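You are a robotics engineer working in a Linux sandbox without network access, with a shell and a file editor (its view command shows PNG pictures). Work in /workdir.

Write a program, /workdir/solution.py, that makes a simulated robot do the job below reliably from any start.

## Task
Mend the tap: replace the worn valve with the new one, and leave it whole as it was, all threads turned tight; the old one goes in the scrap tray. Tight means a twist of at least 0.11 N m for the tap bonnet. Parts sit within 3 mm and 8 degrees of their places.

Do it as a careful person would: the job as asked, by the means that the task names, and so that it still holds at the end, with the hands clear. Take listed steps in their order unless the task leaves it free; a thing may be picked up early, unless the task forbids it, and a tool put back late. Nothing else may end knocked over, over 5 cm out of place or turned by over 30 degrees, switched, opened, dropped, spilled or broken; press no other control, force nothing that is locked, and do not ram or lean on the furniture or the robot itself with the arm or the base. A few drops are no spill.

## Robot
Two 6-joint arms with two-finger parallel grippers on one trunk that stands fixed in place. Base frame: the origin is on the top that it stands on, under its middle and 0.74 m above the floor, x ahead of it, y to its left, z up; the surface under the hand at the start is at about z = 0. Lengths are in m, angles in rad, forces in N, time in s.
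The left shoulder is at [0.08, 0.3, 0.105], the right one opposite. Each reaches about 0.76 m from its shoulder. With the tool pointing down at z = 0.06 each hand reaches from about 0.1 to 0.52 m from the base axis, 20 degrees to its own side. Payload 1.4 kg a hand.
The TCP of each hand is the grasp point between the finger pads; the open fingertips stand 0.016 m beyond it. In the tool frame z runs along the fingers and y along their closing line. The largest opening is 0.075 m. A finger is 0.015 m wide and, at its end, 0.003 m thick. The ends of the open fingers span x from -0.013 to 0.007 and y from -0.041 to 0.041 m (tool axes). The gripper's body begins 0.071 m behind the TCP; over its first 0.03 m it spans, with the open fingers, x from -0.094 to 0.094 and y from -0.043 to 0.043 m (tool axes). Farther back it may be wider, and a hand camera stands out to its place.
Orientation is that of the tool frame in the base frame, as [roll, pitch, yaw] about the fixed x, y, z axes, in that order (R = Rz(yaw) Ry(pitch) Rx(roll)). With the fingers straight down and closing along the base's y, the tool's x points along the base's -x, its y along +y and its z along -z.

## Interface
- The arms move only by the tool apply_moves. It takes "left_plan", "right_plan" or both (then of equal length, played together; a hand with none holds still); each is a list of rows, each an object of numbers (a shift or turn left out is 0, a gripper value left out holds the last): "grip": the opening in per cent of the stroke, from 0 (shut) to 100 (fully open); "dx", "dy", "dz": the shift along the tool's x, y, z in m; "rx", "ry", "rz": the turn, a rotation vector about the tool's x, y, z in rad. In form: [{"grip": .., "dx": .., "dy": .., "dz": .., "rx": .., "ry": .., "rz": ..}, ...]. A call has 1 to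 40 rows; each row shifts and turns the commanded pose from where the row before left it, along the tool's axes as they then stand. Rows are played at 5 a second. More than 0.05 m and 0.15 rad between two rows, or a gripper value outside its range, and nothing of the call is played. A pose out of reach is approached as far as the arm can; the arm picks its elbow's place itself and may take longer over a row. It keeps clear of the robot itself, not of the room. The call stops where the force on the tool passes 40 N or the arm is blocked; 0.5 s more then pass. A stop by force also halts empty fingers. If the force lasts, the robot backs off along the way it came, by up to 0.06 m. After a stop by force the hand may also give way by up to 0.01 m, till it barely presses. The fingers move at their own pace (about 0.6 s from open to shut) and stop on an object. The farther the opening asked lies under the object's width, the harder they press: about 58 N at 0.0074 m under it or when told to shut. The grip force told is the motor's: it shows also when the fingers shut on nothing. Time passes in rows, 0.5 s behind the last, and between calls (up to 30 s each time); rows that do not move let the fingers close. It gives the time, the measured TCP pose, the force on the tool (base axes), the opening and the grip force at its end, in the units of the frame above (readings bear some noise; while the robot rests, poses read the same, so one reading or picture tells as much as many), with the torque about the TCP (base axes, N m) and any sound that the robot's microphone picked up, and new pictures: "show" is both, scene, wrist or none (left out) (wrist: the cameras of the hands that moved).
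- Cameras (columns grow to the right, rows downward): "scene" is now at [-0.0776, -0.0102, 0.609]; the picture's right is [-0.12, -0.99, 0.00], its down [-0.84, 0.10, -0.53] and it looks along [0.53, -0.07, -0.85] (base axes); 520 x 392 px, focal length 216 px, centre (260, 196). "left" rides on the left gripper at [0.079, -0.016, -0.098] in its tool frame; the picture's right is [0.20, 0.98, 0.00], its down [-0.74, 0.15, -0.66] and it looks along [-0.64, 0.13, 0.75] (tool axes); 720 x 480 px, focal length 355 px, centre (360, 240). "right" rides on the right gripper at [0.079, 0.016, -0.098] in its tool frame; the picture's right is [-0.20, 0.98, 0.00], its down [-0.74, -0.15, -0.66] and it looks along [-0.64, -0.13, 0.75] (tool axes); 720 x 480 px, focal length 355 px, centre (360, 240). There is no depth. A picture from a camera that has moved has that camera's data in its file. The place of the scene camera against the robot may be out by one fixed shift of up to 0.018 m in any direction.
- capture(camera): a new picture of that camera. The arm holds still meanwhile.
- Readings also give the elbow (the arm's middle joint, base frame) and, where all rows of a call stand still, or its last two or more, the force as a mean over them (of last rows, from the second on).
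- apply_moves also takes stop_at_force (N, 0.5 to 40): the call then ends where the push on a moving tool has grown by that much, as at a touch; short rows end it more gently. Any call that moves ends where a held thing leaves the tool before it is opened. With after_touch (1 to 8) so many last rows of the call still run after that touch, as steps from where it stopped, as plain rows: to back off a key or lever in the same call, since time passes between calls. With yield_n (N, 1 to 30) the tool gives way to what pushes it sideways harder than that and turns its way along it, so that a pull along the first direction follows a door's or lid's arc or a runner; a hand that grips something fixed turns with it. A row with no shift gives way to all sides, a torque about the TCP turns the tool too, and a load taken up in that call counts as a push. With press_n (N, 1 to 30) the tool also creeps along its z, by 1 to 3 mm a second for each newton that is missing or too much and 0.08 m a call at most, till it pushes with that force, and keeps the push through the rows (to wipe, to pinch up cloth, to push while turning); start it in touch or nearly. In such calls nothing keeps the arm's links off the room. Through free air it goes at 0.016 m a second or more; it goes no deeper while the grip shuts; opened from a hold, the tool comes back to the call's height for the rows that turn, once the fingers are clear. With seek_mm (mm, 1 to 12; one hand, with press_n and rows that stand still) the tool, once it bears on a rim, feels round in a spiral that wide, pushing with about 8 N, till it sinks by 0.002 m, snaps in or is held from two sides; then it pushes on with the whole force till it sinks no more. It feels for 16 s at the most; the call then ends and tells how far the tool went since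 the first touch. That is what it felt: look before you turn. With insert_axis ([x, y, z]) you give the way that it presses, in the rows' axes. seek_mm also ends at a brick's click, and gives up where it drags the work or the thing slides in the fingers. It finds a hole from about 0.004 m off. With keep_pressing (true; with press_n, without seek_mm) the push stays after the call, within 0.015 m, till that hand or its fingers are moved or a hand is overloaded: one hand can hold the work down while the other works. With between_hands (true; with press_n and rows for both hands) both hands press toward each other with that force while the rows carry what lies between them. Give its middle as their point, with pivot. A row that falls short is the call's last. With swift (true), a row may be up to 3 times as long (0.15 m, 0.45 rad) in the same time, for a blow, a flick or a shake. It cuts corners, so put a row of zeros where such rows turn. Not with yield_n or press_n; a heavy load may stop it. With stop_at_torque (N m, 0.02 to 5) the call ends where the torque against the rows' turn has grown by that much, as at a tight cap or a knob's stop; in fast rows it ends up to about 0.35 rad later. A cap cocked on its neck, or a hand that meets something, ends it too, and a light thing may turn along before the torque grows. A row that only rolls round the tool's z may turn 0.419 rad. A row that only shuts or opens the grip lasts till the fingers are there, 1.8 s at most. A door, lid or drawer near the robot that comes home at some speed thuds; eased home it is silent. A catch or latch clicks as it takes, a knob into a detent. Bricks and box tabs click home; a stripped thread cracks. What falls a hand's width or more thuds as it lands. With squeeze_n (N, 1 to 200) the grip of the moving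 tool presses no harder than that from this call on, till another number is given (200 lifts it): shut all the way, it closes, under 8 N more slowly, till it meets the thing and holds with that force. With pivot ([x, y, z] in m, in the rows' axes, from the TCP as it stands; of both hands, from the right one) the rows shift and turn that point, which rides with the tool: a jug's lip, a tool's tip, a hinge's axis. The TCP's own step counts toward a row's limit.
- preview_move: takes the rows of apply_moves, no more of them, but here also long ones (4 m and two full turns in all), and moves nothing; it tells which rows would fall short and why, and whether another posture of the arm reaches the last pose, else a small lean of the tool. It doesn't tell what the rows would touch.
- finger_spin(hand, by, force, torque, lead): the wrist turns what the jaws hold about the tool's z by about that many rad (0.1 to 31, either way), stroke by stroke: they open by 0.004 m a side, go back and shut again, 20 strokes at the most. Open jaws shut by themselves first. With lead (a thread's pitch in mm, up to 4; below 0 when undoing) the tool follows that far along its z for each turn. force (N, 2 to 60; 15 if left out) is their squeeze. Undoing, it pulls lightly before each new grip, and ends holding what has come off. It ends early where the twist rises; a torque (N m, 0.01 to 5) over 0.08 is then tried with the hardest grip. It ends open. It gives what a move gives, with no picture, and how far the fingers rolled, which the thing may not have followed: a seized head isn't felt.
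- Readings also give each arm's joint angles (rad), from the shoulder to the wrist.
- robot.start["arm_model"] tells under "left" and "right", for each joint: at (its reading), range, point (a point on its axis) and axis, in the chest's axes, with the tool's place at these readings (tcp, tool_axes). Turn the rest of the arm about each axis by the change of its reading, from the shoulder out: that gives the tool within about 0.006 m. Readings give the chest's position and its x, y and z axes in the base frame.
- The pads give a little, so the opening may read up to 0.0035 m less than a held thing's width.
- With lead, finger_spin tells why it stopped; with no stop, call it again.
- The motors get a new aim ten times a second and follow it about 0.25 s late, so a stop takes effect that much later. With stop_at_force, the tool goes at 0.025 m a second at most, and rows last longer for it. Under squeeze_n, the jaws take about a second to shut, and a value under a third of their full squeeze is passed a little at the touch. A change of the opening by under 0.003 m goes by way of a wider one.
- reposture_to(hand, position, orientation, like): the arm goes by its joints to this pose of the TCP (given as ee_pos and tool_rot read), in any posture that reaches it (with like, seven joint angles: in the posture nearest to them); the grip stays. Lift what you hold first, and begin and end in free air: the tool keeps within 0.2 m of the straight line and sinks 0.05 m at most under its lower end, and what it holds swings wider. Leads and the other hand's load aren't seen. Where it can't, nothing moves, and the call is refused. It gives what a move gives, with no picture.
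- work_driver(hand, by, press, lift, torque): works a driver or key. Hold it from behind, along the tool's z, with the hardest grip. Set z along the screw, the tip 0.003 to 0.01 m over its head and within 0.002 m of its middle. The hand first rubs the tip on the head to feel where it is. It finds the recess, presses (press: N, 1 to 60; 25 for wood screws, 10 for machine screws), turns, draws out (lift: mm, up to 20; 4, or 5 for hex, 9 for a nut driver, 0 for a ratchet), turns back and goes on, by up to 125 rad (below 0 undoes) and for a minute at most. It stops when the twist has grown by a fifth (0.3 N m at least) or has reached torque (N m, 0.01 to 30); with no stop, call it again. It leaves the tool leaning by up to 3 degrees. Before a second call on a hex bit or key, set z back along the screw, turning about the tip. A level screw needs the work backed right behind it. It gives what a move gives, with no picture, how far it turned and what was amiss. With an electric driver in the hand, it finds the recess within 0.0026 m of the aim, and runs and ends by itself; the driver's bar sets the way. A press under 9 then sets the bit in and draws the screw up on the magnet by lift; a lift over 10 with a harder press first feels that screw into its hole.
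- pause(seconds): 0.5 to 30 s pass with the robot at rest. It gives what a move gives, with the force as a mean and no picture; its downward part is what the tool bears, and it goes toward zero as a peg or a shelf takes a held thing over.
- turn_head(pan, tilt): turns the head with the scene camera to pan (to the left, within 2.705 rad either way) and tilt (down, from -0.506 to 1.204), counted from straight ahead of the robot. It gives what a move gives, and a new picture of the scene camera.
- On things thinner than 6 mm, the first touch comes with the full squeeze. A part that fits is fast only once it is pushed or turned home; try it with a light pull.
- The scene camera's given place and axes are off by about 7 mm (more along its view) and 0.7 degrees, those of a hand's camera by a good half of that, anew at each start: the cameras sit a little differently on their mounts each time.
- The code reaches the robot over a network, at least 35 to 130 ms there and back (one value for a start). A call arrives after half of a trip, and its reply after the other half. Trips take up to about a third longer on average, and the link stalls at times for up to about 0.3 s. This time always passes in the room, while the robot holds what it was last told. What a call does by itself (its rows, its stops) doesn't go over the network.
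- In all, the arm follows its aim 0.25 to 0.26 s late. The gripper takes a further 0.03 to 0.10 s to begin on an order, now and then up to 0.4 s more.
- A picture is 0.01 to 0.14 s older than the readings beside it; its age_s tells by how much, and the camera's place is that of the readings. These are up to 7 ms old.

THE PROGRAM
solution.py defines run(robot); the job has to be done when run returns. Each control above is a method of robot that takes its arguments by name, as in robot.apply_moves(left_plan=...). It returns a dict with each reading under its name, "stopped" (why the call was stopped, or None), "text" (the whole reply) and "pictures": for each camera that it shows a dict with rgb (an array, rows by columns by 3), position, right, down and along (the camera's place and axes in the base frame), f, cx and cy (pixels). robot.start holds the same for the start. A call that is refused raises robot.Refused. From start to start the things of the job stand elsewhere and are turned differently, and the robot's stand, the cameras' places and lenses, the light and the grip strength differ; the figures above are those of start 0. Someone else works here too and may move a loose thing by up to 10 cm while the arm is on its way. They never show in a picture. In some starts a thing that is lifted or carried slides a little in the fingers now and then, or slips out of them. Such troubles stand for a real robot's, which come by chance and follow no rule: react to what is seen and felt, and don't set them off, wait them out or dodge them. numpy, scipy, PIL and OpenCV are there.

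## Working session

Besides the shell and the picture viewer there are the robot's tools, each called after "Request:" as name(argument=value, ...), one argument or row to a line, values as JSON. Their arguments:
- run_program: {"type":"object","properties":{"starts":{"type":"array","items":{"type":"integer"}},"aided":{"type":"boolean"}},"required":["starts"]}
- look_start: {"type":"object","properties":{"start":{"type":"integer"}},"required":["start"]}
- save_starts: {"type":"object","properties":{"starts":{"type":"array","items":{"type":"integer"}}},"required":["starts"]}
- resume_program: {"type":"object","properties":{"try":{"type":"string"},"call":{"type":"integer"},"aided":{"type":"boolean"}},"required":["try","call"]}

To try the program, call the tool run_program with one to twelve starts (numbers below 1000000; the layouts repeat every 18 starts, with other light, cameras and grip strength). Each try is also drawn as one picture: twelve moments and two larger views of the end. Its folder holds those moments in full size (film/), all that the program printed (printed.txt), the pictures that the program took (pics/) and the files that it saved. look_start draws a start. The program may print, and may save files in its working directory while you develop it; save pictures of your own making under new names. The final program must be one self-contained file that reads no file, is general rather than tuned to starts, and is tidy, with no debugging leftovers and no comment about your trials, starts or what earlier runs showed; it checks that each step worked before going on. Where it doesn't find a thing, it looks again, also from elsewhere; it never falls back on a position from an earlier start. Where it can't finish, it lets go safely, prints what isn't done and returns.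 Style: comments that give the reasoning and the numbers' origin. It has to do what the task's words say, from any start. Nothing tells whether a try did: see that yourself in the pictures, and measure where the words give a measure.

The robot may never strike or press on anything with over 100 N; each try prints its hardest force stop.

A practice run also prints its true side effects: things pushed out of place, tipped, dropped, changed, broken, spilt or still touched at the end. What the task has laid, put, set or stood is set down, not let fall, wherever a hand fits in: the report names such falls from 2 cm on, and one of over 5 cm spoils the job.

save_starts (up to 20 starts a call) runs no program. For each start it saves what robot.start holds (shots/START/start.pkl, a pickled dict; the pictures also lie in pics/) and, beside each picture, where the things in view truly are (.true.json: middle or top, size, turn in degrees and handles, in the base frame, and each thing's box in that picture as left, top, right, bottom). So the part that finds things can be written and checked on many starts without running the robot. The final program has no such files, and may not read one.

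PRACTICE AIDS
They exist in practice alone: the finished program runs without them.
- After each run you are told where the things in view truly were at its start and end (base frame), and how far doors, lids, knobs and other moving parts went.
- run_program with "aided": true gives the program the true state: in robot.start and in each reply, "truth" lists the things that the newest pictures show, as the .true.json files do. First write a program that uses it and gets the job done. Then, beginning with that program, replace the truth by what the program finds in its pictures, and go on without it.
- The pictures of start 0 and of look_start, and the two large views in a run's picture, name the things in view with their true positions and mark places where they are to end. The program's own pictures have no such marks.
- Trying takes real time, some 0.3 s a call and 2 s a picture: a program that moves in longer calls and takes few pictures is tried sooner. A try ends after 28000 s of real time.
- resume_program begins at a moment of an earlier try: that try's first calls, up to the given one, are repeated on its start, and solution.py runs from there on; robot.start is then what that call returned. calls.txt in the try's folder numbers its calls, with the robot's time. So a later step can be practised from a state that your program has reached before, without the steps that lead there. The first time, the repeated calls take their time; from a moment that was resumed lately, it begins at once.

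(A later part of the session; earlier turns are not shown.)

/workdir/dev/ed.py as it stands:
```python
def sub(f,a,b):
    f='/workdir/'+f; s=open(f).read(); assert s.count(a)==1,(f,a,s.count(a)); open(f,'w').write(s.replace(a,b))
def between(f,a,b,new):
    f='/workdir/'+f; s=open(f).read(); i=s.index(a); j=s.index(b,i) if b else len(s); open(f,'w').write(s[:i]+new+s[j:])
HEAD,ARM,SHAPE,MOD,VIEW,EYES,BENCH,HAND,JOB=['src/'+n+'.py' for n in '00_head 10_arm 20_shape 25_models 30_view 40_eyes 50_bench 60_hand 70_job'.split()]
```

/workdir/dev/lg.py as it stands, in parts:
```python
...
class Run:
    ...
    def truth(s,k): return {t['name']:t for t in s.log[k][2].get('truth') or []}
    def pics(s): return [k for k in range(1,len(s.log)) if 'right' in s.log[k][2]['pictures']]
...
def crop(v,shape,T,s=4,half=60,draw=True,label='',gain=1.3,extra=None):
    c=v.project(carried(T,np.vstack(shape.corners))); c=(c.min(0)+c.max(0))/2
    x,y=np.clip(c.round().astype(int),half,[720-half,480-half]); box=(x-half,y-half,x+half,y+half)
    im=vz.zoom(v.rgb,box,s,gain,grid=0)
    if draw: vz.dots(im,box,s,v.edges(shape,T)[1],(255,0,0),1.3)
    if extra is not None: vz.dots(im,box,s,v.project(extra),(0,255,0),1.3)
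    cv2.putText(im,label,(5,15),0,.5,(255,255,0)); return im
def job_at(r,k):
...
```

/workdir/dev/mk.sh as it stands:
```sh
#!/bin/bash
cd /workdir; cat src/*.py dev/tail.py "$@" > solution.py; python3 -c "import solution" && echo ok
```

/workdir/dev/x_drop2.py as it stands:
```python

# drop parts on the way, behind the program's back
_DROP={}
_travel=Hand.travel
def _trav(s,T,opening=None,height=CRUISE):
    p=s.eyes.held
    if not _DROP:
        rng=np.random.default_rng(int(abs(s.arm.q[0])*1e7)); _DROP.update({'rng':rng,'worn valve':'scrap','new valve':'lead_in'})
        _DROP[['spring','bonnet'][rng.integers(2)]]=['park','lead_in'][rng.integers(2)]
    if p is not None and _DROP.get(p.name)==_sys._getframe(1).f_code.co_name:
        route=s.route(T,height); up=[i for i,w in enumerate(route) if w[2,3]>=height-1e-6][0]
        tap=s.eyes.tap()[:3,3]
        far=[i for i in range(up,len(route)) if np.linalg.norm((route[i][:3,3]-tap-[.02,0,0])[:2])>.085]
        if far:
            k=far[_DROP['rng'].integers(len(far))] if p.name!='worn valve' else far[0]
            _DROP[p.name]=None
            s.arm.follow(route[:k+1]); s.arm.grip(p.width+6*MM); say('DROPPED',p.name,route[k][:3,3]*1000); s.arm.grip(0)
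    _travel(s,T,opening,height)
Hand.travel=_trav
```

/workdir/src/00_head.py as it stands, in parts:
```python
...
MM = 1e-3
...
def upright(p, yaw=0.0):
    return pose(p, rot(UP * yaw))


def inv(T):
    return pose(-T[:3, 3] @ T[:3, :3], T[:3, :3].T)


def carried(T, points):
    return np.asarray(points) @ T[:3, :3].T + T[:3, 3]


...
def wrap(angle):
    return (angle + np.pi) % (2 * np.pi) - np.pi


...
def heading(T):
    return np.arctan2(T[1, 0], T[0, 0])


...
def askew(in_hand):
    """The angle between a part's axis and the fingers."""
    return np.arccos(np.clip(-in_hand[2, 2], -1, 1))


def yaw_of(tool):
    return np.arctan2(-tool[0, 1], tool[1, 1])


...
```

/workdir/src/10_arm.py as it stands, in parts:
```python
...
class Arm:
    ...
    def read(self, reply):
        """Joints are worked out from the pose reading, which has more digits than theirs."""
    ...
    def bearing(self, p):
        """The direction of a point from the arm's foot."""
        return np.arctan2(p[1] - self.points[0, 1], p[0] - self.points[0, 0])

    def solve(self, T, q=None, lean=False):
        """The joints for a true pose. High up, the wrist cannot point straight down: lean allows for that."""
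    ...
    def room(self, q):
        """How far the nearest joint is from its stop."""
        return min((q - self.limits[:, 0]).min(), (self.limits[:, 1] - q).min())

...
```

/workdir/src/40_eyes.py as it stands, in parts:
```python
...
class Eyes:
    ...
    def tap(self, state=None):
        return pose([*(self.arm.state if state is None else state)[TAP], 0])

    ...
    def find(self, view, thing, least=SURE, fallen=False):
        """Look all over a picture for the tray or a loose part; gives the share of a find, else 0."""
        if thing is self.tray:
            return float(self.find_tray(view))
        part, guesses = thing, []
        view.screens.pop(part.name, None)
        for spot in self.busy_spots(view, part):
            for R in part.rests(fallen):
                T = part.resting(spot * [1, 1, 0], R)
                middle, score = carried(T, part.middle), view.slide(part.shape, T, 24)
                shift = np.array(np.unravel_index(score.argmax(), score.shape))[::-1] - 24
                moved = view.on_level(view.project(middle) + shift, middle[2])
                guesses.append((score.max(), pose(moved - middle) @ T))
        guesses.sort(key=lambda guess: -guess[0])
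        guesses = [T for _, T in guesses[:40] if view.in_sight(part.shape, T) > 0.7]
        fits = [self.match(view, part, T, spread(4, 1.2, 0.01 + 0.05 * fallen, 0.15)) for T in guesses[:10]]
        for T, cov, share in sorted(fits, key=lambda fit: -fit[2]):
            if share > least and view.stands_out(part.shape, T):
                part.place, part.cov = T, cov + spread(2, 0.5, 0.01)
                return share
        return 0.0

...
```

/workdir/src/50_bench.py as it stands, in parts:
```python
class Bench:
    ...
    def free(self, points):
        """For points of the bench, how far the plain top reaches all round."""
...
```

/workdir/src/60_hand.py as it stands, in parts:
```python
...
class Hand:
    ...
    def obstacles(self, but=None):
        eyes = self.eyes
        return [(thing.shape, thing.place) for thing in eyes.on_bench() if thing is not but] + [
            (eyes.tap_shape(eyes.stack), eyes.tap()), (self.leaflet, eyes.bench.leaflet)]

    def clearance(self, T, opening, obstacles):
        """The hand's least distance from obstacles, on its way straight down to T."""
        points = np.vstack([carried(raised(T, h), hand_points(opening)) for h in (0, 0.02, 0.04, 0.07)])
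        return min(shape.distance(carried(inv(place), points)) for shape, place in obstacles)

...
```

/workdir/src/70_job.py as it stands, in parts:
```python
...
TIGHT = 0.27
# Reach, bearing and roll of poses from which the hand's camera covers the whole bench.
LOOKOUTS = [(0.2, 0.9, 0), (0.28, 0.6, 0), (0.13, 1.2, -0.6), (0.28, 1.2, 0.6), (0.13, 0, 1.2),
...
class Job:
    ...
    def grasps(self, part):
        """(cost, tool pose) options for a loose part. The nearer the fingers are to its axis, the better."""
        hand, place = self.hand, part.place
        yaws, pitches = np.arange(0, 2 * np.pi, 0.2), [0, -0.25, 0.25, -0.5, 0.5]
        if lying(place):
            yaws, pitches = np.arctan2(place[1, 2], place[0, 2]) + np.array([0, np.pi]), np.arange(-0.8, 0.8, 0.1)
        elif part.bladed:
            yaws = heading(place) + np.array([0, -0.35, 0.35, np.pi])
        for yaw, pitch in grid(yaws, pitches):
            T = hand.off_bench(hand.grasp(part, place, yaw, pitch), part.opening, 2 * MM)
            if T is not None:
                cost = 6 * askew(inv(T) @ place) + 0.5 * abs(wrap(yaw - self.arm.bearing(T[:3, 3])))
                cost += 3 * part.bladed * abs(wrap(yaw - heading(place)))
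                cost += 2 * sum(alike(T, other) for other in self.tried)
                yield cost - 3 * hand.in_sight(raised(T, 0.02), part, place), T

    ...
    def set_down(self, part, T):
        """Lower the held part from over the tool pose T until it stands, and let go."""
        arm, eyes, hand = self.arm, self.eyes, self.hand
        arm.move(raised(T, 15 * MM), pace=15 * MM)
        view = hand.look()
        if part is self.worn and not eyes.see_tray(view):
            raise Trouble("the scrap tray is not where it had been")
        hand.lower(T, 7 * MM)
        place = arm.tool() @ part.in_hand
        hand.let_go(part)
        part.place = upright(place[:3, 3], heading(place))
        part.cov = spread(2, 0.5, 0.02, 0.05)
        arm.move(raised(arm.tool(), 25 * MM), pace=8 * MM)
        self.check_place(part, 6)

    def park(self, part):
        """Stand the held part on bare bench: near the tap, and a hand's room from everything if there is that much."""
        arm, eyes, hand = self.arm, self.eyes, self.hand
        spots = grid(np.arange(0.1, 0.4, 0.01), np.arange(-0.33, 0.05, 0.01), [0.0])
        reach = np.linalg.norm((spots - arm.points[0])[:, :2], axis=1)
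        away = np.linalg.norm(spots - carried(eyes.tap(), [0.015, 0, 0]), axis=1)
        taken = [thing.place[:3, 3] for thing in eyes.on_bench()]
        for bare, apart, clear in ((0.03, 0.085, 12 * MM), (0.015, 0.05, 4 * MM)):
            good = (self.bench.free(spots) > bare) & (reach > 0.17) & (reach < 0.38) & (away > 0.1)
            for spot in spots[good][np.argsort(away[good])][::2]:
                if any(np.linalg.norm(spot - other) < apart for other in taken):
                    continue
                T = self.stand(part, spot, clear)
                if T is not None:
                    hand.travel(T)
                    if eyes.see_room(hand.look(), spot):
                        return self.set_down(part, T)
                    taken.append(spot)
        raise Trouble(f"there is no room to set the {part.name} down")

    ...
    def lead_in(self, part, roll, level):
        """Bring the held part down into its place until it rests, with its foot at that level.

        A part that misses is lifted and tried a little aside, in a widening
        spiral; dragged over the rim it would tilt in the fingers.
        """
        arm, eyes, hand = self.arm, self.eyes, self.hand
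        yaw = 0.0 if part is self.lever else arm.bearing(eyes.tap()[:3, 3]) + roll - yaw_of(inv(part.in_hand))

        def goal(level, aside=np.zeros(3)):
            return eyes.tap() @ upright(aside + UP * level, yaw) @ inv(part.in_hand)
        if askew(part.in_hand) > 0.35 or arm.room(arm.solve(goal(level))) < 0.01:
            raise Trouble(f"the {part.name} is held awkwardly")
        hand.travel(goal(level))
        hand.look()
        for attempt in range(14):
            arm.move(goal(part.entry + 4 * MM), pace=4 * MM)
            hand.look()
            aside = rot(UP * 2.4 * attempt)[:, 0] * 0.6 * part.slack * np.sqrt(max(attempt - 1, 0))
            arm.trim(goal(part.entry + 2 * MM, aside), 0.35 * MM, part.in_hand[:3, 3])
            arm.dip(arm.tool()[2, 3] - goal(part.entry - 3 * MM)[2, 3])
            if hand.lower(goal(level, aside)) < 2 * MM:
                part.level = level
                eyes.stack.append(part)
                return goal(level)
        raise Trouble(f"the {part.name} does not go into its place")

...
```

```bash
cd /workdir && grep -v "cal tap\|cal fing\|find .* 0.00\|on_tap .* False\|persist\|free_hand" runs/021_start34/log.txt | awk '/DROPPED new/{f=1} f' | cut -c1-150 | head -150 | grep -v "room\|dip\|see_on_tap"
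```

```text
[208] DROPPED new valve [280.7 -60.8 160. ]
[210] TROUBLE the new valve has left the fingers
[219] search new valve t=357
[239]    find new valve 0.48 [ 401.5 -149.8   11. ]
[239]    find new valve 0.67 [297.7 -71.4  10.6]
[239] pick_up new valve t=403
[243]    see new valve 1 0.53 [ -1.3   1.4   2.2 -10.3 -17.   -4.4] [296.3 -69.8  11.4]
[245]    see new valve 1 0.56 [-0.6 -0.1  1.7  3.8 -7.6 -3.7] [295.6 -69.8  11.9]
[247]    see new valve 1 0.46 [-0.7 -0.1  1.4  1.5 -0.4 -0.7] [294.9 -69.7  12.4]
[249]    trim 2 [ 0.  -0.3 -0.7] [3.  2.7 1.5]
[251] TROUBLE the fingers missed the new valve
[254] pick_up new valve t=449
[258]    see new valve 1 0.61 [ 0.9  0.3 -1.1 -1.3 -0.   1. ] [295.9 -69.5  12. ]
[260]    see new valve 1 0.51 [ 0.1 -0.6 -0.  -0.2  0.8  0.5] [296.  -70.1  11.9]
[262]    see new valve 1 0.43 [-0.1  0.4  0.1  0.4 -0.5 -0.6] [295.9 -69.8  12. ]
[262]    trim 0 [ 0.3 -0.5 -0. ] [-3.1 -4.4 -4.4]
[264] TROUBLE the fingers missed the new valve
[267] pick_up new valve t=463
[271]    see new valve 0 0.09 [ 0.2  0.2 -0.4  0.6  0.7  0.1] [295.9 -69.8  12. ]
[271] search new valve t=472
[291]    find new valve 0.68 [298.3 -69.8  10.3]
[291]    find new valve 0.70 [297.9 -71.5  10.5]
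[291] TROUBLE the new valve was not where it had been
[292] pick_up new valve t=546
[296]    see new valve 1 0.69 [-2.2  1.   1.7 -1.3  0.2 -4.2] [295.5 -70.2  11.5]
[298]    see new valve 1 0.49 [-0.   0.5 -0.4  5.3  9.8 -1.5] [295.6 -69.9  11.4]
[300]    see new valve 1 0.49 [-0.2 -0.1 -0.5  1.3  4.2 -0.3] [295.5 -70.   11. ]
[302]    trim 2 [ 0.6 -0.1 -0.3] [ 5.9  0.9 -5.7]
[303]    close new valve 0.0079 [-34.3   0.   10. ]
[305]    held 1 0.56 [-37.7  -0.1   9.3] [1000.     4.5] 
[305] lead_in new valve t=563
[305] TROUBLE the new valve is held awkwardly
[305] park new valve t=563
[308]    held 1 0.54 [-37.5  -0.1   9. ] [1000.     8.4] 
[308] set_down new valve t=569
[310]    held 1 0.56 [-37.8  -0.    9.1] [999.9   5.1] 
[313]    lower [-0.1  0.8  1.3  3.6 -5.6  0.4] [-0.6, -0.7, 2.4]
[317]    see new valve 0 0.22 [-1.8 -1.8  0.2  0.1  1.9 -0. ] [344.3 -75.    7.5]
[317] search new valve t=580
[337]    find new valve 0.60 [348.6 -86.1   9.9]
[337]    find new valve 0.66 [347.4 -87.5  10.2]
[338] pick_up new valve t=655
[342]    see new valve 1 0.53 [ 0.   1.7  2.2 -2.8 -1.2 -4.3] [347.2 -85.2  11.2]
[344]    see new valve 1 0.53 [-0.1  1.7 -2.5 -9.  -3.7 -3.4] [347.5 -84.7  10.2]
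[346]    see new valve 1 0.45 [-0.6  1.4 -1.2 -5.6 -2.5 -1.2] [347.1 -84.2  10. ]
[349]    trim 3 [-0.2  0.3 -0.8] [2.6 6.7 4.2]
[350]    close new valve 0.0078 [-32.8   0.   15.7]
[352]    held 1 0.69 [-33.4  -0.   16.4] [977.6  -0.8] 
[352] lead_in new valve t=672
[352] TROUBLE the new valve is held awkwardly
[352] park new valve t=672
[355]    held 1 0.54 [-33.2  -0.   16.2] [977.7   2.6] 
[355] set_down new valve t=677
[357]    held 1 0.73 [-33.2  -0.   16.5] [976.7   0.7] 
[361]    lower [ 0.1  0.1 -0.4 -3.1 -3.5  3. ] [-1.4, 0.4, 3.3]
[365]    see new valve 1 0.72 [-0.6  1.5 -1.   0.8 -4.1  0. ] [345.2 -78.3   4.2]
[366] pick_up new valve t=692
[370]    see new valve 1 0.70 [ 0.4  0.5 -2.6  3.2 -2.  -0.2] [344.8 -78.2   3.8]
[372]    see new valve 1 0.72 [ 1.4  0.1 -3.1  4.  -2.   0.6] [344.9 -78.6   3.5]
[374]    see new valve 1 0.72 [ 1.3  0.4 -3.6  3.2 -1.9 -0.1] [344.5 -78.8   2.8]
[375]    trim 1 [ 0.9  0.1 -0.3] [-1.8 -0.7 -4.6]
[376]    close new valve 0.0082 [-0.9  0.  42.7]
[378]    held 1 0.59 [-1.9  0.2 43.8] [7.2 4.5] 
[378] lead_in new valve t=706
[380]    held 1 0.54 [-1.5  0.1 43.5] [5.3 6.4] 
[382]    held 1 0.52 [-1.5  0.2 43.5] [3.4 5. ] 
[396]    trim 14 [-0.6  0.2 -0.9] [-1.8 15.1  4.4]
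[401]    lower [-1.  -0.4  1.9  4.2 -1.6 -2.5] [1.7, 0.8, 10.4]
[405]    on_tap new valve (np.float64(0.0), np.float64(-0.0))
[405] pick_up spring t=735
[409]    see spring 1 0.49 [ 0.4  0.1  0.3 -5.1  0.3  0.1] [190.6 -68.3   1.5]
[411]    see spring 1 0.71 [ 0.7  0.2 -0.5  5.2  7.  -0.2] [191.1 -68.3   1.5]
[413]    see spring 0 0.35 [-1.5 -1.6  2.9 -1.1 -1.4  0.2] [191.1 -68.3   1.5]
[413]    find spring 0.75 [189.8 -66.6  -0.8]
[413] TROUBLE the spring was not where it had been
[414] pick_up spring t=746
[418]    see spring 1 0.61 [ 1.9  2.8 -9.  -3.5  7.9 -0.7] [191.  -67.3  -1.2]
[420]    see spring 1 0.69 [-1.2 -1.7  3.4 -0.9 -3.3 -0.3] [190.1 -67.3  -1.1]
[422]    see spring 1 0.72 [ 0.1  2.  -2.5 -4.4  2.1  2.2] [189.9 -67.1  -0.9]
[423]    trim 1 [ 0.6 -0.4 -0.1] [ 2.9  0.8 -3. ]
[424]    close spring 0.0128 [-2.   0.  26.1]
[426]    held 1 0.62 [-2.3  0.1 26. ] [-9.2  1.3] 
[426] lead_in spring t=758
[428]    held 1 0.82 [-2.4 -0.  26. ] [18.1 -1.4] 
[430]    held 1 0.73 [-2.2 -0.1 25.8] [-8.9 -1.8] 
[431]    trim 1 [0.  0.2 0.5] [-17.3  30.5 -66.5]
[437]    lower [ 0.3  1.3 -2.7  5.2 -8.7 -2.9] [0.7, 0.5, 3.2]
[441]    on_tap spring (np.float64(0.0), np.float64(0.0))
[441] pick_up bonnet t=778
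[445]    see bonnet 1 0.62 [-0.4 -0.   0.8 -0.9  0.2  0.1] [ 269.1 -261.    -0.5]
[447]    see bonnet 1 0.63 [ 0.5  0.2 -0.2 -0.6 -0.1 -0.1] [ 269.4 -260.8   -0.4]
[449]    see bonnet 1 0.58 [-0.3 -0.  -1.1 -0.2 -1.8 -0.1] [ 268.7 -260.7   -0.9]
[454]    trim 5 [-0.  -0.5 -1. ] [ 2.  11.9  1.3]
[455]    close bonnet 0.0366 [-1.3  0.  18.8]
[457]    held 1 0.69 [-1.8  0.  19. ] [-6.1  5.2] 
[457] screw_on bonnet t=794
[457] lead_in bonnet t=794
[459] DROPPED bonnet [ 267. -261.  160.]
[461] TROUBLE the bonnet has left the fingers
[470] search bonnet t=819
[490]    find bonnet 0.57 [ 266.3 -261.8   18. ]
[490] pick_up bonnet t=858
[499]    see bonnet 1 0.47 [-1.   0.1  0.5 -1.7  6.1  7.5] [ 265.4 -261.6   18.1]
[501]    see bonnet 1 0.55 [0.1 0.3 0.1 1.6 0.6 4.3] [ 265.4 -261.3   18.2]
[503]    see bonnet 1 0.49 [ 0.4  0.   0.4 -0.1  0.2  0.1] [ 265.8 -261.3   18.5]
[503]    trim 0 [-0.6  0.2 -0.3] [-0.3 -0.3  2.6]
[504]    close bonnet 0.0362 [-10.4   0.    8.8]
[506]    held 1 0.43 [-10.5  -0.    8.6] [981.9   8.2] 
[506] screw_on bonnet t=901
[506] lead_in bonnet t=901
[506] TROUBLE the bonnet is held awkwardly
[506] park bonnet t=901
[509]    held 1 0.42 [-10.6  -0.    8.7] [982.7   6.9] 
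[509] set_down bonnet t=907
[511]    held 1 0.52 [-10.5  -0.    8.5] [982.3   7.8] 
[514]    lower [ 1.8  0.5  2.1  3.7 -2.  -2.8] [1.0, -0.3, 4.2]
[518]    see bonnet 0 0.08 [ -2.1   0.8   0.1 -13.5  -0.3   0.2] [260.8 -56.5  19.1]
[518] search bonnet t=918
[538]    find bonnet 0.59 [260.7 -47.7  18.2]
[538]    find bonnet 0.61 [260.3 -47.9  18. ]
[539] pick_up bonnet t=988
[543]    see bonnet 1 0.50 [ 3.3  2.4  1.1  0.6 -6.   3.3] [264.2 -45.5  18.6]
[545]    see bonnet 1 0.65 [-3.9 -0.2  1.8 -2.   4.7 -2.9] [262.5 -45.8  19.2]
[547]    see bonnet 1 0.61 [-2.5  0.   1.4 -0.1 -0.1 -1.8] [261.1 -45.8  20.3]
[551]    trim 4 [-0.5 -0.3 -0.8] [1.4 3.2 6.1]
[552]    close bonnet 0.0358 [-8.7  0.  16.3]
[554]    held 1 0.62 [-8.9 -0.  15.4] [764.1  -3.8] 
[554] screw_on bonnet t=1003
[554] lead_in bonnet t=1003
[554] TROUBLE the bonnet is held awkwardly
[554] park bonnet t=1003
[557]    held 1 0.51 [-8.6 -0.1 15.5] [759.   -3.6] 
[557] set_down bonnet t=1008
[559]    held 1 0.49 [-7.7 -0.2 16. ] [742.7   0.8] 
[562]    lower [-0.6  0.3  1.2  2.2  6.2 -1.1] [1.9, 0.9, 4.6]
[566]    see bonnet 1 0.64 [-1.9  0.5 -2.9 -3.  14.5  0.4] [242.3 -58.3   6.7]
[567] pick_up bonnet t=1022
[571]    see bonnet 0 0.20 [ 1.4 -0.6 -1.8  1.7  0.7 -2.5] [242.3 -58.3   6.7]
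[571] search bonnet t=1027
[573]    find bonnet 0.61 [245.9 -59.4   0. ]
```

```bash
cd /workdir && cat > /tmp/d.py <<'EOF'
exec(open('/workdir/dev/lg.py').read())
np.set_printoptions(precision=2)
for name,k in (('021_start37',198),('021_start37',246),('021_start34',243),('021_start34',499),('021_start35',None)):
    r=Run(name)
    if k is None: k=r.pics()[-1]
    j,v=job_at(r,k); p=j.bonnet if k==499 else j.valve
    if p.place is None: p.place=r.log[-1][3]['places'][p.name]
    print(name,p.place[:3,3]*1000,'axis',np.degrees(np.arctan2(p.place[1,2],p.place[0,2])),'bearing',np.degrees(j.arm.bearing(p.place[:3,3])),'tap',j.eyes.tap()[:2,3])
    ob=j.hand.obstacles(p)
    for c,T in sorted(j.grasps(p),key=lambda o:o[0])[:40:2]:
        print('  %.1f yaw %.2f askew %.2f room %.2f clear %.0f'%(c,wrap(yaw_of(T)-j.arm.bearing(T[:3,3])),askew(inv(T)@p.place),j.arm.room(j.arm.solve(T)),1000*j.hand.clearance(T,p.opening,ob)),j.arm.solve(T))
EOF
python3 /tmp/d.py
```

```text
021_start37 [237.87 -77.3   10.26] axis -69.38870468038533 bearing 51.35818173608166 tap [ 0.24 -0.2 ]
  2.9 yaw 1.16 askew 0.88 room 0.70 clear -1 [ 0.48 -0.04  2.35  0.69  0.89 -1.34]
  4.5 yaw -1.99 askew 1.08 room 0.48 clear -5 [0.31 0.06 2.38 0.69 1.08 1.58]
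  5.1 yaw -2.00 askew 1.18 room 0.41 clear -8 [0.37 0.02 2.37 0.71 1.18 1.65]
  5.7 yaw -2.00 askew 1.28 room 0.34 clear -7 [ 0.44 -0.01  2.35  0.74  1.28  1.72]
  6.3 yaw -2.00 askew 1.38 room 0.27 clear -6 [ 0.5  -0.02  2.32  0.77  1.38  1.79]
  6.5 yaw 1.14 askew 1.48 room 0.72 clear 4 [ 0.89  0.07  2.16  0.82  1.5  -0.97]
  6.9 yaw -2.01 askew 1.48 room 0.20 clear -8 [ 0.58 -0.03  2.29  0.81  1.48  1.86]
  7.5 yaw -2.01 askew 1.58 room 0.13 clear -2 [ 0.65 -0.01  2.26  0.85  1.58  1.93]
  8.1 yaw -2.01 askew 1.68 room 0.06 clear -9 [0.72 0.01 2.22 0.9  1.68 2.  ]
  8.7 yaw -2.02 askew 1.78 room -0.01 clear -1 [0.78 0.05 2.18 0.96 1.76 2.07]
  9.3 yaw -2.02 askew 1.88 room -0.09 clear 4 [0.85 0.1  2.13 1.02 1.85 2.15]
  9.9 yaw -2.02 askew 1.98 room -0.16 clear 4 [0.91 0.15 2.08 1.08 1.92 2.22]
  10.5 yaw -2.03 askew 2.08 room -0.24 clear 3 [0.96 0.22 2.03 1.15 1.99 2.3 ]
  11.1 yaw -2.03 askew 2.18 room -0.32 clear 4 [1.01 0.29 1.97 1.23 2.05 2.38]
021_start37 [206.05 -64.69  10.54] axis -41.92604921992127 bearing 58.14514874705589 tap [ 0.24 -0.2 ]
  2.8 yaw 1.54 askew 0.84 room 0.25 clear 4 [ 0.61  0.16  2.13  1.    0.91 -1.81]
  3.4 yaw -1.61 askew 0.94 room 0.61 clear -5 [0.42 0.33 2.11 0.93 1.04 1.15]
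  4.0 yaw -1.62 askew 1.04 room 0.64 clear -4 [0.46 0.26 2.14 0.9  1.12 1.22]
  4.6 yaw -1.62 askew 1.14 room 0.66 clear -3 [0.51 0.2  2.15 0.88 1.21 1.29]
  5.2 yaw -1.62 askew 1.24 room 0.67 clear -1 [0.57 0.15 2.17 0.86 1.29 1.35]
  5.8 yaw -1.63 askew 1.34 room 0.64 clear -1 [0.62 0.11 2.18 0.86 1.39 1.42]
  6.4 yaw -1.63 askew 1.44 room 0.57 clear 2 [0.69 0.08 2.18 0.86 1.48 1.49]
  7.0 yaw -1.64 askew 1.54 room 0.51 clear 6 [0.75 0.06 2.18 0.86 1.58 1.55]
  7.7 yaw -1.64 askew 1.64 room 0.44 clear 10 [0.82 0.05 2.18 0.87 1.68 1.62]
  8.3 yaw -1.64 askew 1.74 room 0.37 clear 14 [0.89 0.05 2.17 0.89 1.78 1.69]
  8.9 yaw -1.65 askew 1.84 room 0.29 clear 14 [0.96 0.06 2.16 0.92 1.88 1.77]
  9.5 yaw -1.65 askew 1.94 room 0.21 clear 15 [1.03 0.09 2.14 0.95 1.97 1.85]
  10.1 yaw -1.66 askew 2.04 room 0.13 clear 15 [1.1  0.12 2.12 0.99 2.07 1.93]
  10.7 yaw -1.66 askew 2.14 room 0.04 clear 16 [1.16 0.17 2.09 1.04 2.15 2.02]
021_start34 [297.75 -71.4   10.6 ] axis -35.29741968603627 bearing 43.901652999472205 tap [ 0.25 -0.16]
  3.4 yaw 1.88 askew 0.90 room -0.07 clear -22 [ 0.44  0.55  1.62  1.35  0.95 -2.13]
  4.0 yaw 1.87 askew 1.00 room 0.01 clear -15 [ 0.48  0.49  1.68  1.26  1.02 -2.05]
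  4.6 yaw 1.87 askew 1.10 room 0.08 clear -6 [ 0.52  0.43  1.73  1.19  1.1  -1.98]
  5.2 yaw 1.87 askew 1.20 room 0.15 clear 3 [ 0.57  0.38  1.78  1.12  1.18 -1.91]
  5.8 yaw 1.87 askew 1.30 room 0.21 clear 1 [ 0.62  0.34  1.82  1.06  1.27 -1.84]
  6.4 yaw 1.86 askew 1.40 room 0.28 clear 3 [ 0.67  0.31  1.86  1.01  1.36 -1.78]
  7.0 yaw 1.86 askew 1.50 room 0.33 clear 1 [ 0.73  0.29  1.9   0.96  1.45 -1.73]
  7.6 yaw 1.86 askew 1.60 room 0.39 clear 3 [ 0.78  0.28  1.93  0.92  1.55 -1.67]
  8.2 yaw 1.85 askew 1.70 room 0.44 clear 2 [ 0.83  0.28  1.96  0.89  1.65 -1.62]
  8.8 yaw 1.85 askew 1.80 room 0.49 clear 2 [ 0.88  0.28  1.98  0.86  1.75 -1.57]
  9.4 yaw 1.85 askew 1.90 room 0.54 clear 2 [ 0.94  0.3   1.99  0.84  1.85 -1.52]
  10.0 yaw 1.84 askew 2.00 room 0.59 clear 5 [ 0.98  0.32  2.01  0.82  1.95 -1.46]
  10.5 yaw 1.84 askew 2.10 room 0.65 clear 8 [ 1.03  0.36  2.01  0.81  2.05 -1.41]
  11.1 yaw 1.84 askew 2.20 room 0.70 clear 8 [ 1.07  0.4   2.01  0.8   2.15 -1.36]
021_start34 [ 266.29 -261.76   17.97] axis -157.24961712516128 bearing 10.555230911510545 tap [ 0.25 -0.16]
  2.2 yaw 0.23 askew 0.86 room 0.24 clear 23 [-0.01 -0.81  2.81  0.47  1.3  -0.25]
  3.4 yaw 0.23 askew 1.06 room 0.40 clear 18 [ 0.07 -0.58  2.65  0.57  1.4  -0.21]
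  4.0 yaw 0.23 askew 1.16 room 0.48 clear 13 [ 0.1  -0.47  2.58  0.64  1.44 -0.2 ]
  4.6 yaw 0.23 askew 1.26 room 0.56 clear 7 [ 0.13 -0.36  2.5   0.7   1.48 -0.18]
  5.2 yaw 0.23 askew 1.36 room 0.64 clear 3 [ 0.15 -0.25  2.42  0.77  1.51 -0.16]
  5.8 yaw 0.23 askew 1.46 room 0.69 clear 1 [ 0.17 -0.15  2.34  0.84  1.53 -0.15]
  6.4 yaw 0.22 askew 1.56 room 0.62 clear 3 [ 0.19 -0.04  2.26  0.92  1.55 -0.13]
  7.0 yaw 0.22 askew 1.66 room 0.54 clear 1 [ 0.2   0.06  2.18  0.99  1.57 -0.12]
  7.6 yaw 0.22 askew 1.76 room 0.47 clear 4 [ 0.21  0.16  2.1   1.07  1.59 -0.11]
  8.2 yaw 0.22 askew 1.86 room 0.39 clear 3 [ 0.22  0.26  2.02  1.15  1.6  -0.09]
  8.8 yaw 0.22 askew 1.96 room 0.31 clear 1 [ 0.23  0.35  1.95  1.23  1.61 -0.08]
  9.4 yaw 0.22 askew 2.06 room 0.23 clear 2 [ 0.24  0.45  1.87  1.3   1.62 -0.07]
  10.0 yaw 0.22 askew 2.16 room 0.15 clear -3 [ 0.24  0.54  1.8   1.38  1.63 -0.06]
  10.6 yaw 0.22 askew 2.26 room 0.07 clear -9 [ 0.25  0.63  1.73  1.46  1.64 -0.04]
  11.4 yaw -2.93 askew 2.16 room -0.99 clear 4 [0.2  0.22 2.05 1.45 1.65 3.05]
021_start35 [297.2  -82.    10.39] axis -106.29823669758345 bearing 42.587622069738714 tap [ 0.25 -0.16]
  2.7 yaw 0.62 askew 0.86 room 0.53 clear -6 [ 0.51 -0.19  2.52  0.24  1.11 -0.72]
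  4.0 yaw 0.61 askew 1.06 room 0.70 clear -3 [ 0.6  -0.08  2.35  0.44  1.27 -0.69]
  4.9 yaw -2.53 askew 1.06 room -0.16 clear -8 [ 0.36 -0.17  2.61  0.36  1.18  2.21]
  5.5 yaw -2.54 askew 1.16 room -0.19 clear -7 [ 0.42 -0.16  2.54  0.47  1.27  2.25]
  6.7 yaw -2.54 askew 1.36 room -0.26 clear -7 [ 0.52 -0.09  2.38  0.67  1.44  2.32]
  7.4 yaw -2.54 askew 1.46 room -0.30 clear -8 [ 0.57 -0.03  2.3   0.77  1.51  2.36]
  7.7 yaw 0.60 askew 1.56 room 0.62 clear -2 [ 0.78  0.28  1.91  0.92  1.58 -0.58]
  7.9 yaw 0.61 askew 1.36 room 0.81 clear 0 [ 0.72  0.12  2.09  0.73  1.47 -0.63]
  8.2 yaw 0.60 askew 1.76 room 0.42 clear -0 [ 0.82  0.45  1.73  1.11  1.66 -0.52]
  8.7 yaw 0.60 askew 1.86 room 0.32 clear -0 [ 0.84  0.54  1.63  1.21  1.7  -0.49]
  9.2 yaw 0.59 askew 1.96 room 0.22 clear -3 [ 0.86  0.64  1.53  1.31  1.74 -0.46]
  9.9 yaw 0.59 askew 2.06 room 0.12 clear -2 [ 0.87  0.73  1.44  1.41  1.77 -0.43]
  10.5 yaw 0.59 askew 2.16 room 0.02 clear -2 [ 0.89  0.82  1.34  1.52  1.8  -0.4 ]
  11.5 yaw -2.56 askew 2.16 room -0.61 clear -0 [0.81 0.51 1.66 1.49 1.84 2.67]
```

```bash
cd /workdir && cat > /tmp/d.py <<'EOF'
exec(open('/workdir/dev/lg.py').read())
ims=[]
for name,k,n in (('021_start34',243,'valve'),('021_start34',247,'valve'),('021_start34',262,'valve'),('021_start34',271,'valve'),('021_start34',413,'spring'),('021_start37',384,'valve')):
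    r=Run(name); j,v=job_at(r,k); p=getattr(j,n); T=r.log[k+1][3]['places'].get(p.name,p.place)
    ims.append(crop(v,p.shape,T,2,110,label=f'{name} {k}')); t=r.truth(k).get({'valve':'new valve','spring':'valve spring'}[n]); print(k,t and (t['centre'],t.get('tilt')),carried(T,p.middle)*1000)
print([ (k,Run('021_start34').log[k][2]['right_width']) for k in (250,251,263,264)])
cv2.imwrite('/tmp/a.png',np.vstack([np.hstack(ims[:3]),np.hstack(ims[3:])])[...,::-1])
EOF
python3 /tmp/d.py
```

```text
243 ([0.316, -0.085, 0.009], 101) [314.6 -82.9  11.1]
247 ([0.316, -0.085, 0.009], 101) [313.2 -82.9  12.1]
262 ([0.316, -0.085, 0.009], 101) [314.1 -82.9  11.8]
271 ([0.316, -0.085, 0.009], 101) [314.1 -82.9  11.8]
413 ([0.192, -0.071, 0.011], 0) [189.8 -66.6   9.7]
384 ([0.234, -0.097, 0.009], 101) [230.7 -90.8   9.8]
[(250, 0.0191), (251, 0.0191), (263, 0.0192), (264, 0.0192)]
```

View /tmp/a.png

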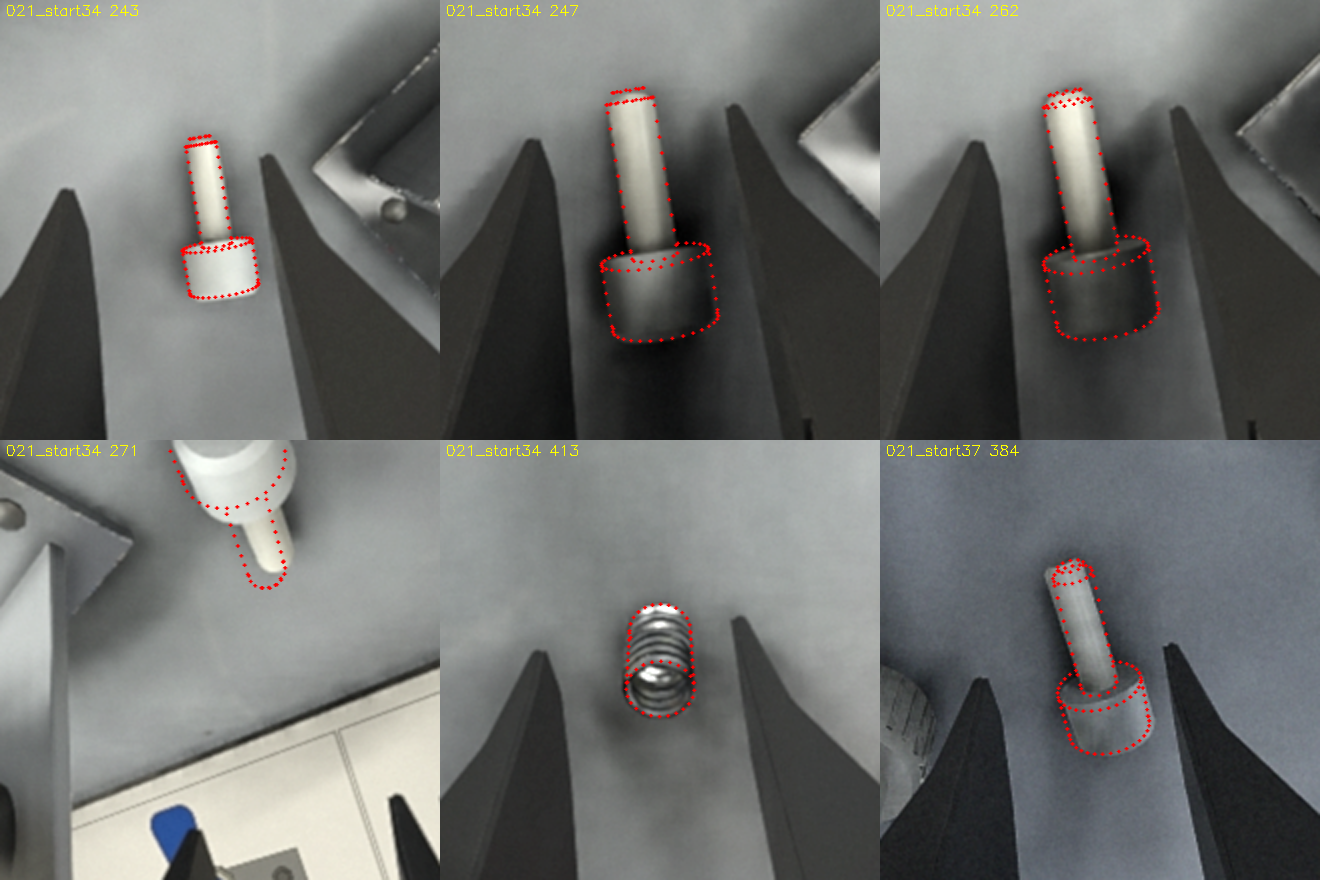

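```bash
cd /workdir && cat > /tmp/e.py <<'EOF'
exec(open('/workdir/dev/ed.py').read())
sub(JOB,'''            if T is not None:
                cost = 6 *''','''            # Leaning toward a lying part's foot, the fingers would shut on that.
            if T is not None and askew(inv(T) @ place) < 1.65:
                cost = 6 *''')
sub(JOB,'''        for bare, apart, clear in ((0.03, 0.085, 12 * MM), (0.015, 0.05, 4 * MM)):
            good = (self.bench.free(spots) > bare) & (reach > 0.17) & (reach < 0.38) & (away > 0.1)
            for spot in spots[good][np.argsort(away[good])][::2]:
''','''        cost = away
        if askew(part.in_hand) > ASKEW:
            # Standing it up takes a leaning hand: as far as can be from all else, and from the robot's trunk.
            cost = -np.min([away - 0.05, reach - 0.15] + [np.linalg.norm(spots - other, axis=1) for other in taken], 0)
        for bare, apart, clear in ((0.03, 0.085, 12 * MM), (0.015, 0.05, 4 * MM)):
            good = (self.bench.free(spots) > bare) & (reach > 0.17) & (reach < 0.38) & (away > 0.1)
            for spot in spots[good][np.argsort(cost[good])][::2]:
''')
sub(JOB,'askew(part.in_hand) > 0.35 or','askew(part.in_hand) > ASKEW or')
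sub(JOB,'''# Reach, bearing''','''ASKEW = 0.35        # a part that leans more than this in the fingers is stood down and taken anew
# Reach, bearing''')
sub(JOB,'''        part.place = upright(place[:3, 3], heading(place))
''','''        part.place = upright([*place[:2, 3], carried(place, part.corners)[:, 2].min()], heading(place))
''')
sub(EYES,'0.01 + 0.05 * fallen','0.01 + 0.12 * fallen')
EOF
python3 /tmp/e.py; dev/mk.sh dev/x_drop2.py
```

```text
ok
```

Request:
run_program(
  starts=[37,38,39,40],
  aided=true,
)

```text
start 37: the program ran to its end; ended at 574 s after 288 calls; force stops 0; side effects: tap worn was dropped, not set down; picture: runs/022_start37/film.png
truly, at the start (base frame, m): new valve middle [0.223, 0.001, 0.024], turned -145.0 degrees; tap bonnet middle [0.246, -0.21, 0.104], turned -90.0 degrees; tap lever middle [0.233, -0.21, 0.12], turned -90.0 degrees; tap scrap top [0.235, -0.337, 0.004], turned 98.0 degrees; pulley frame middle [0.376, 0.31, 0.038], turned -90.0 degrees; cover plate middle [0.486, 0.31, 0.015], turned -90.0 degrees; long spacer middle [0.261, 0.345, 0.02], turned -90.0 degrees; rubber bumper middle [0.261, 0.275, 0.009], turned -90.0 degrees; star knob middle [0.261, 0.205, 0.009], turned -90.0 degrees; scrap tray middle [0.235, -0.337, 0.013], turned 98.0 degrees; cable guard middle [0.436, 0.11, 0.02], turned -90.0 degrees; pulley wheel middle [0.346, 0.11, 0.01], turned -90.0 degrees; tap leaflet middle [0.581, -0.163, 0.133], turned -92.0 degrees; short spacer middle [0.256, 0.135, 0.005], turned -90.0 degrees; pulley wheel middle [0.346, 0.51, 0.01], turned -90.0 degrees; pulley leaflet middle [0.665, 0.31, 0.133], turned -90.0 degrees
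truly, at the end (base frame, m): new valve middle [0.223, 0.001, 0.024], turned -145.0 degrees; tap bonnet middle [0.303, -0.116, 0.021], turned -23.0 degrees; tap lever middle [0.192, -0.147, 0.009], turned -4.0 degrees; worn valve middle [0.206, -0.312, 0.015], turned -90.0 degrees; tap scrap top [0.235, -0.337, 0.004], turned 98.0 degrees; pulley frame middle [0.376, 0.31, 0.038], turned -90.0 degrees; cover plate middle [0.486, 0.31, 0.015], turned -90.0 degrees; long spacer middle [0.261, 0.345, 0.02], turned -90.0 degrees; rubber bumper middle [0.261, 0.275, 0.009], turned -90.0 degrees; star knob middle [0.261, 0.205, 0.009], turned -90.0 degrees; cable guard middle [0.436, 0.11, 0.02], turned -90.0 degrees; pulley wheel middle [0.346, 0.11, 0.01], turned -90.0 degrees; short spacer middle [0.256, 0.135, 0.005], turned -90.0 degrees; pulley wheel middle [0.346, 0.51, 0.01], turned -90.0 degrees; brass bush middle [0.256, 0.07, 0.014], turned -90.0 degrees; pulley leaflet middle [0.665, 0.31, 0.133], turned -90.0 degrees
truly, parts that move: yellow mailer left inner wall turns from 90 (shut) to 0 (open) degrees: 0 at the start, 0 to 0 on the way, 0 at the end; yellow mailer left wall top turns from 90 (shut) to 0 (open) degrees: 0 at the start, 0 to 0 on the way, 0 at the end; yellow mailer left outer wall turns from 90 (shut) to 0 (open) degrees: -0 at the start, -0 to -0 on the way, -0 at the end
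Trying again, since the spring has left the fingers.
Trying again, since the worn valve has left the fingers.
Trying again, since the worn valve was not where it had been.
Trying again, since the worn valve was not found.
Trying again, since the worn valve was not found.
Trying again, since the worn valve is out of reach.
Trying again, since the worn valve is out of reach.
Stopped, since the worn valve is out of reach. Not done: remove the worn valve, install the new valve, install the spring, install the bonnet, install the lever

start 38: the program ran to its end; ended at 551 s after 369 calls; force stops 0; side effects: tap worn was dropped, not set down; picture: runs/022_start38/film.png
truly, at the start (base frame, m): new valve middle [0.163, -0.059, 0.024], turned -69.0 degrees; tap bonnet middle [0.146, -0.16, 0.104], turned -90.0 degrees; tap lever middle [0.133, -0.16, 0.12], turned -90.0 degrees; tap scrap top [0.235, -0.293, 0.004], turned -76.0 degrees; cover plate middle [0.386, 0.36, 0.015], turned -90.0 degrees; pulley frame middle [0.276, 0.36, 0.038], turned -90.0 degrees; pulley leaflet middle [0.565, 0.36, 0.133], turned -90.0 degrees; cable guard middle [0.336, 0.16, 0.02], turned -90.0 degrees; scrap tray middle [0.235, -0.293, 0.013], turned -76.0 degrees; tap leaflet middle [0.497, -0.109, 0.133], turned -80.0 degrees; pulley wheel middle [0.246, 0.16, 0.01], turned -90.0 degrees; rubber bumper middle [0.161, 0.325, 0.009], turned -90.0 degrees; star knob middle [0.161, 0.255, 0.009], turned -90.0 degrees; short spacer middle [0.156, 0.185, 0.005], turned -90.0 degrees; yellow mailer left lid wing middle [0.264, -0.533, 0.002], turned to 0.0 degrees (shut 90.0, open 0.0); brass bush middle [0.156, 0.12, 0.014], turned -90.0 degrees
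truly, at the end (base frame, m): tap bonnet middle [0.146, -0.16, 0.104], turned 58.0 degrees; tap lever middle [0.133, -0.16, 0.12], turned -90.0 degrees; worn valve middle [0.222, -0.283, 0.028], turned -132.0 degrees; tap scrap top [0.235, -0.293, 0.004], turned -76.0 degrees; cover plate middle [0.386, 0.36, 0.015], turned -90.0 degrees; pulley frame middle [0.276, 0.36, 0.038], turned -90.0 degrees; pulley leaflet middle [0.565, 0.36, 0.133], turned -90.0 degrees; cable guard middle [0.336, 0.16, 0.02], turned -90.0 degrees; pulley wheel middle [0.246, 0.16, 0.01], turned -90.0 degrees; rubber bumper middle [0.161, 0.325, 0.009], turned -90.0 degrees; star knob middle [0.161, 0.255, 0.009], turned -90.0 degrees; scrap tray middle [0.235, -0.293, 0.013], turned -76.0 degrees; long spacer middle [0.161, 0.395, 0.02], turned -90.0 degrees; short spacer middle [0.156, 0.185, 0.005], turned -90.0 degrees; brass bush middle [0.156, 0.12, 0.014], turned -90.0 degrees; yellow mailer left inner wall middle [0.091, -0.453, 0.002], turned to 0.0 degrees (shut 90.0, open 0.0)
truly, parts that move: yellow mailer left lid wing turns from 90 (shut) to 0 (open) degrees: 0 at the start, 0 to 0 on the way, 0 at the end; yellow mailer left inner wall turns from 90 (shut) to 0 (open) degrees: 0 at the start, 0 to 0 on the way, 0 at the end; yellow mailer left wall top turns from 90 (shut) to 0 (open) degrees: 0 at the start, 0 to 0 on the way, 0 at the end; yellow mailer left back ear turns from 90 (shut) to 0 (open) degrees: 0 at the start, 0 to 0 on the way, 0 at the end
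Trying again, since the spring has left the fingers.
Trying again, since the worn valve has left the fingers.
Trying again, since the new valve has left the fingers.
The tap is mended.

start 39: the program ran to its end; ended at 285 s after 167 calls; force stops 0; side effects: tap worn was dropped, not set down; picture: runs/022_start39/film.png
truly, at the start (base frame, m): new valve middle [0.171, -0.144, 0.024], turned -166.0 degrees; tap bonnet middle [0.246, -0.16, 0.104], turned -90.0 degrees; tap lever middle [0.233, -0.16, 0.12], turned -90.0 degrees; tap scrap top [0.213, 0.002, 0.004], turned -61.0 degrees; pulley frame middle [0.376, 0.36, 0.038], turned -90.0 degrees; cover plate middle [0.486, 0.36, 0.015], turned -90.0 degrees; cable guard middle [0.436, 0.16, 0.02], turned -90.0 degrees; rubber bumper middle [0.261, 0.325, 0.009], turned -90.0 degrees; star knob middle [0.261, 0.255, 0.009], turned -90.0 degrees; pulley wheel middle [0.346, 0.16, 0.01], turned -90.0 degrees; tap leaflet middle [0.509, -0.141, 0.133], turned -75.0 degrees; long spacer middle [0.261, 0.395, 0.02], turned -90.0 degrees; short spacer middle [0.256, 0.185, 0.005], turned -90.0 degrees; brass bush middle [0.256, 0.12, 0.014], turned -90.0 degrees; yellow mailer left lid wing middle [0.364, -0.533, 0.002], turned to 0.0 degrees (shut 90.0, open 0.0); pulley leaflet middle [0.665, 0.36, 0.133], turned -90.0 degrees
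truly, at the end (base frame, m): new valve middle [0.171, -0.144, 0.024], turned -166.0 degrees; tap bonnet middle [0.332, -0.087, 0.021], turned 11.0 degrees; tap lever middle [0.278, -0.257, 0.009], turned -90.0 degrees; worn valve middle [0.193, -0.083, 0.011], turned -93.0 degrees; tap scrap top [0.213, 0.002, 0.004], turned -61.0 degrees; pulley frame middle [0.376, 0.36, 0.038], turned -90.0 degrees; cover plate middle [0.486, 0.36, 0.015], turned -90.0 degrees; cable guard middle [0.436, 0.16, 0.02], turned -90.0 degrees; rubber bumper middle [0.261, 0.325, 0.009], turned -90.0 degrees; star knob middle [0.261, 0.255, 0.009], turned -90.0 degrees; pulley wheel middle [0.346, 0.16, 0.01], turned -90.0 degrees; long spacer middle [0.261, 0.395, 0.02], turned -90.0 degrees; short spacer middle [0.256, 0.185, 0.005], turned -90.0 degrees; brass bush middle [0.256, 0.12, 0.014], turned -90.0 degrees; pulley leaflet middle [0.665, 0.36, 0.133], turned -90.0 degrees; yellow mailer left inner wall middle [0.191, -0.453, 0.002], turned to 0.0 degrees (shut 90.0, open 0.0)
truly, parts that move: yellow mailer left lid wing turns from 90 (shut) to 0 (open) degrees: 0 at the start, 0 to 0 on the way, 0 at the end; yellow mailer left inner wall turns from 90 (shut) to 0 (open) degrees: 0 at the start, 0 to 0 on the way, 0 at the end; yellow mailer left wall top turns from 90 (shut) to 0 (open) degrees: 0 at the start, 0 to 0 on the way, 0 at the end
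Trying again, since the spring has left the fingers.
Trying again, since the worn valve has left the fingers.
Trying again, since the worn valve is out of reach.
Trying again, since the worn valve is out of reach.
Trying again, since the worn valve is out of reach.
Trying again, since the worn valve is out of reach.
Trying again, since the worn valve is out of reach.
Stopped, since the worn valve is out of reach. Not done: remove the worn valve, install the new valve, install the spring, install the bonnet, install the lever

start 40: the program ran to its end; ended at 362 s after 202 calls; force stops 0; side effects: tap worn was dropped, not set down; picture: runs/022_start40/film.png
truly, at the start (base frame, m): new valve middle [0.329, 0.025, 0.024], turned 118.0 degrees; tap bonnet middle [0.196, -0.16, 0.104], turned -90.0 degrees; tap lever middle [0.183, -0.16, 0.12], turned -90.0 degrees; tap scrap top [0.297, -0.262, 0.004], turned 146.0 degrees; cover plate middle [0.436, 0.36, 0.015], turned -90.0 degrees; pulley frame middle [0.326, 0.36, 0.038], turned -90.0 degrees; scrap tray middle [0.297, -0.262, 0.013], turned 146.0 degrees; cable guard middle [0.386, 0.16, 0.02], turned -90.0 degrees; pulley wheel middle [0.296, 0.16, 0.01], turned -90.0 degrees; rubber bumper middle [0.211, 0.325, 0.009], turned -90.0 degrees; star knob middle [0.211, 0.255, 0.009], turned -90.0 degrees; pulley leaflet middle [0.615, 0.36, 0.133], turned -90.0 degrees; tap leaflet middle [0.557, -0.125, 0.133], turned -110.0 degrees; short spacer middle [0.206, 0.185, 0.005], turned -90.0 degrees; brass bush middle [0.206, 0.12, 0.014], turned -90.0 degrees; yellow mailer left lid wing middle [0.314, -0.533, 0.002], turned to 0.0 degrees (shut 90.0, open 0.0)
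truly, at the end (base frame, m): new valve middle [0.353, 0.054, 0.011], turned 142.0 degrees; valve spring middle [0.338, -0.166, 0.011], turned -108.0 degrees; tap bonnet middle [0.128, -0.106, 0.021], turned -7.0 degrees; tap lever middle [0.266, -0.089, 0.009], turned -72.0 degrees; worn valve middle [0.277, -0.247, 0.028], turned -118.0 degrees; tap scrap top [0.297, -0.262, 0.004], turned 146.0 degrees; cover plate middle [0.436, 0.36, 0.015], turned -90.0 degrees; pulley frame middle [0.326, 0.36, 0.038], turned -90.0 degrees; cable guard middle [0.386, 0.16, 0.02], turned -90.0 degrees; pulley wheel middle [0.296, 0.16, 0.01], turned -90.0 degrees; rubber bumper middle [0.211, 0.325, 0.009], turned -90.0 degrees; star knob middle [0.211, 0.255, 0.009], turned -90.0 degrees; scrap tray middle [0.297, -0.262, 0.013], turned 146.0 degrees; pulley leaflet middle [0.615, 0.36, 0.133], turned -90.0 degrees; short spacer middle [0.206, 0.185, 0.005], turned -90.0 degrees; brass bush middle [0.206, 0.12, 0.014], turned -90.0 degrees
truly, parts that move: yellow mailer left lid wing turns from 90 (shut) to 0 (open) degrees: 0 at the start, 0 to 0 on the way, 0 at the end; yellow mailer left inner wall turns from 90 (shut) to 0 (open) degrees: 0 at the start, 0 to 0 on the way, 0 at the end; yellow mailer left wall top turns from 90 (shut) to 0 (open) degrees: 0 at the start, 0 to 0 on the way, 0 at the end
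Trying again, since the worn valve has left the fingers.
Trying again, since the new valve has left the fingers.
Trying again, since the new valve was not where it had been.
Trying again, since the new valve is out of reach.
Trying again, since the new valve is out of reach.
Trying again, since the new valve is out of reach.
Trying again, since the new valve is out of reach.
Stopped, since the new valve is out of reach. Not done: install the new valve, install the spring, install the bonnet, install the lever
```

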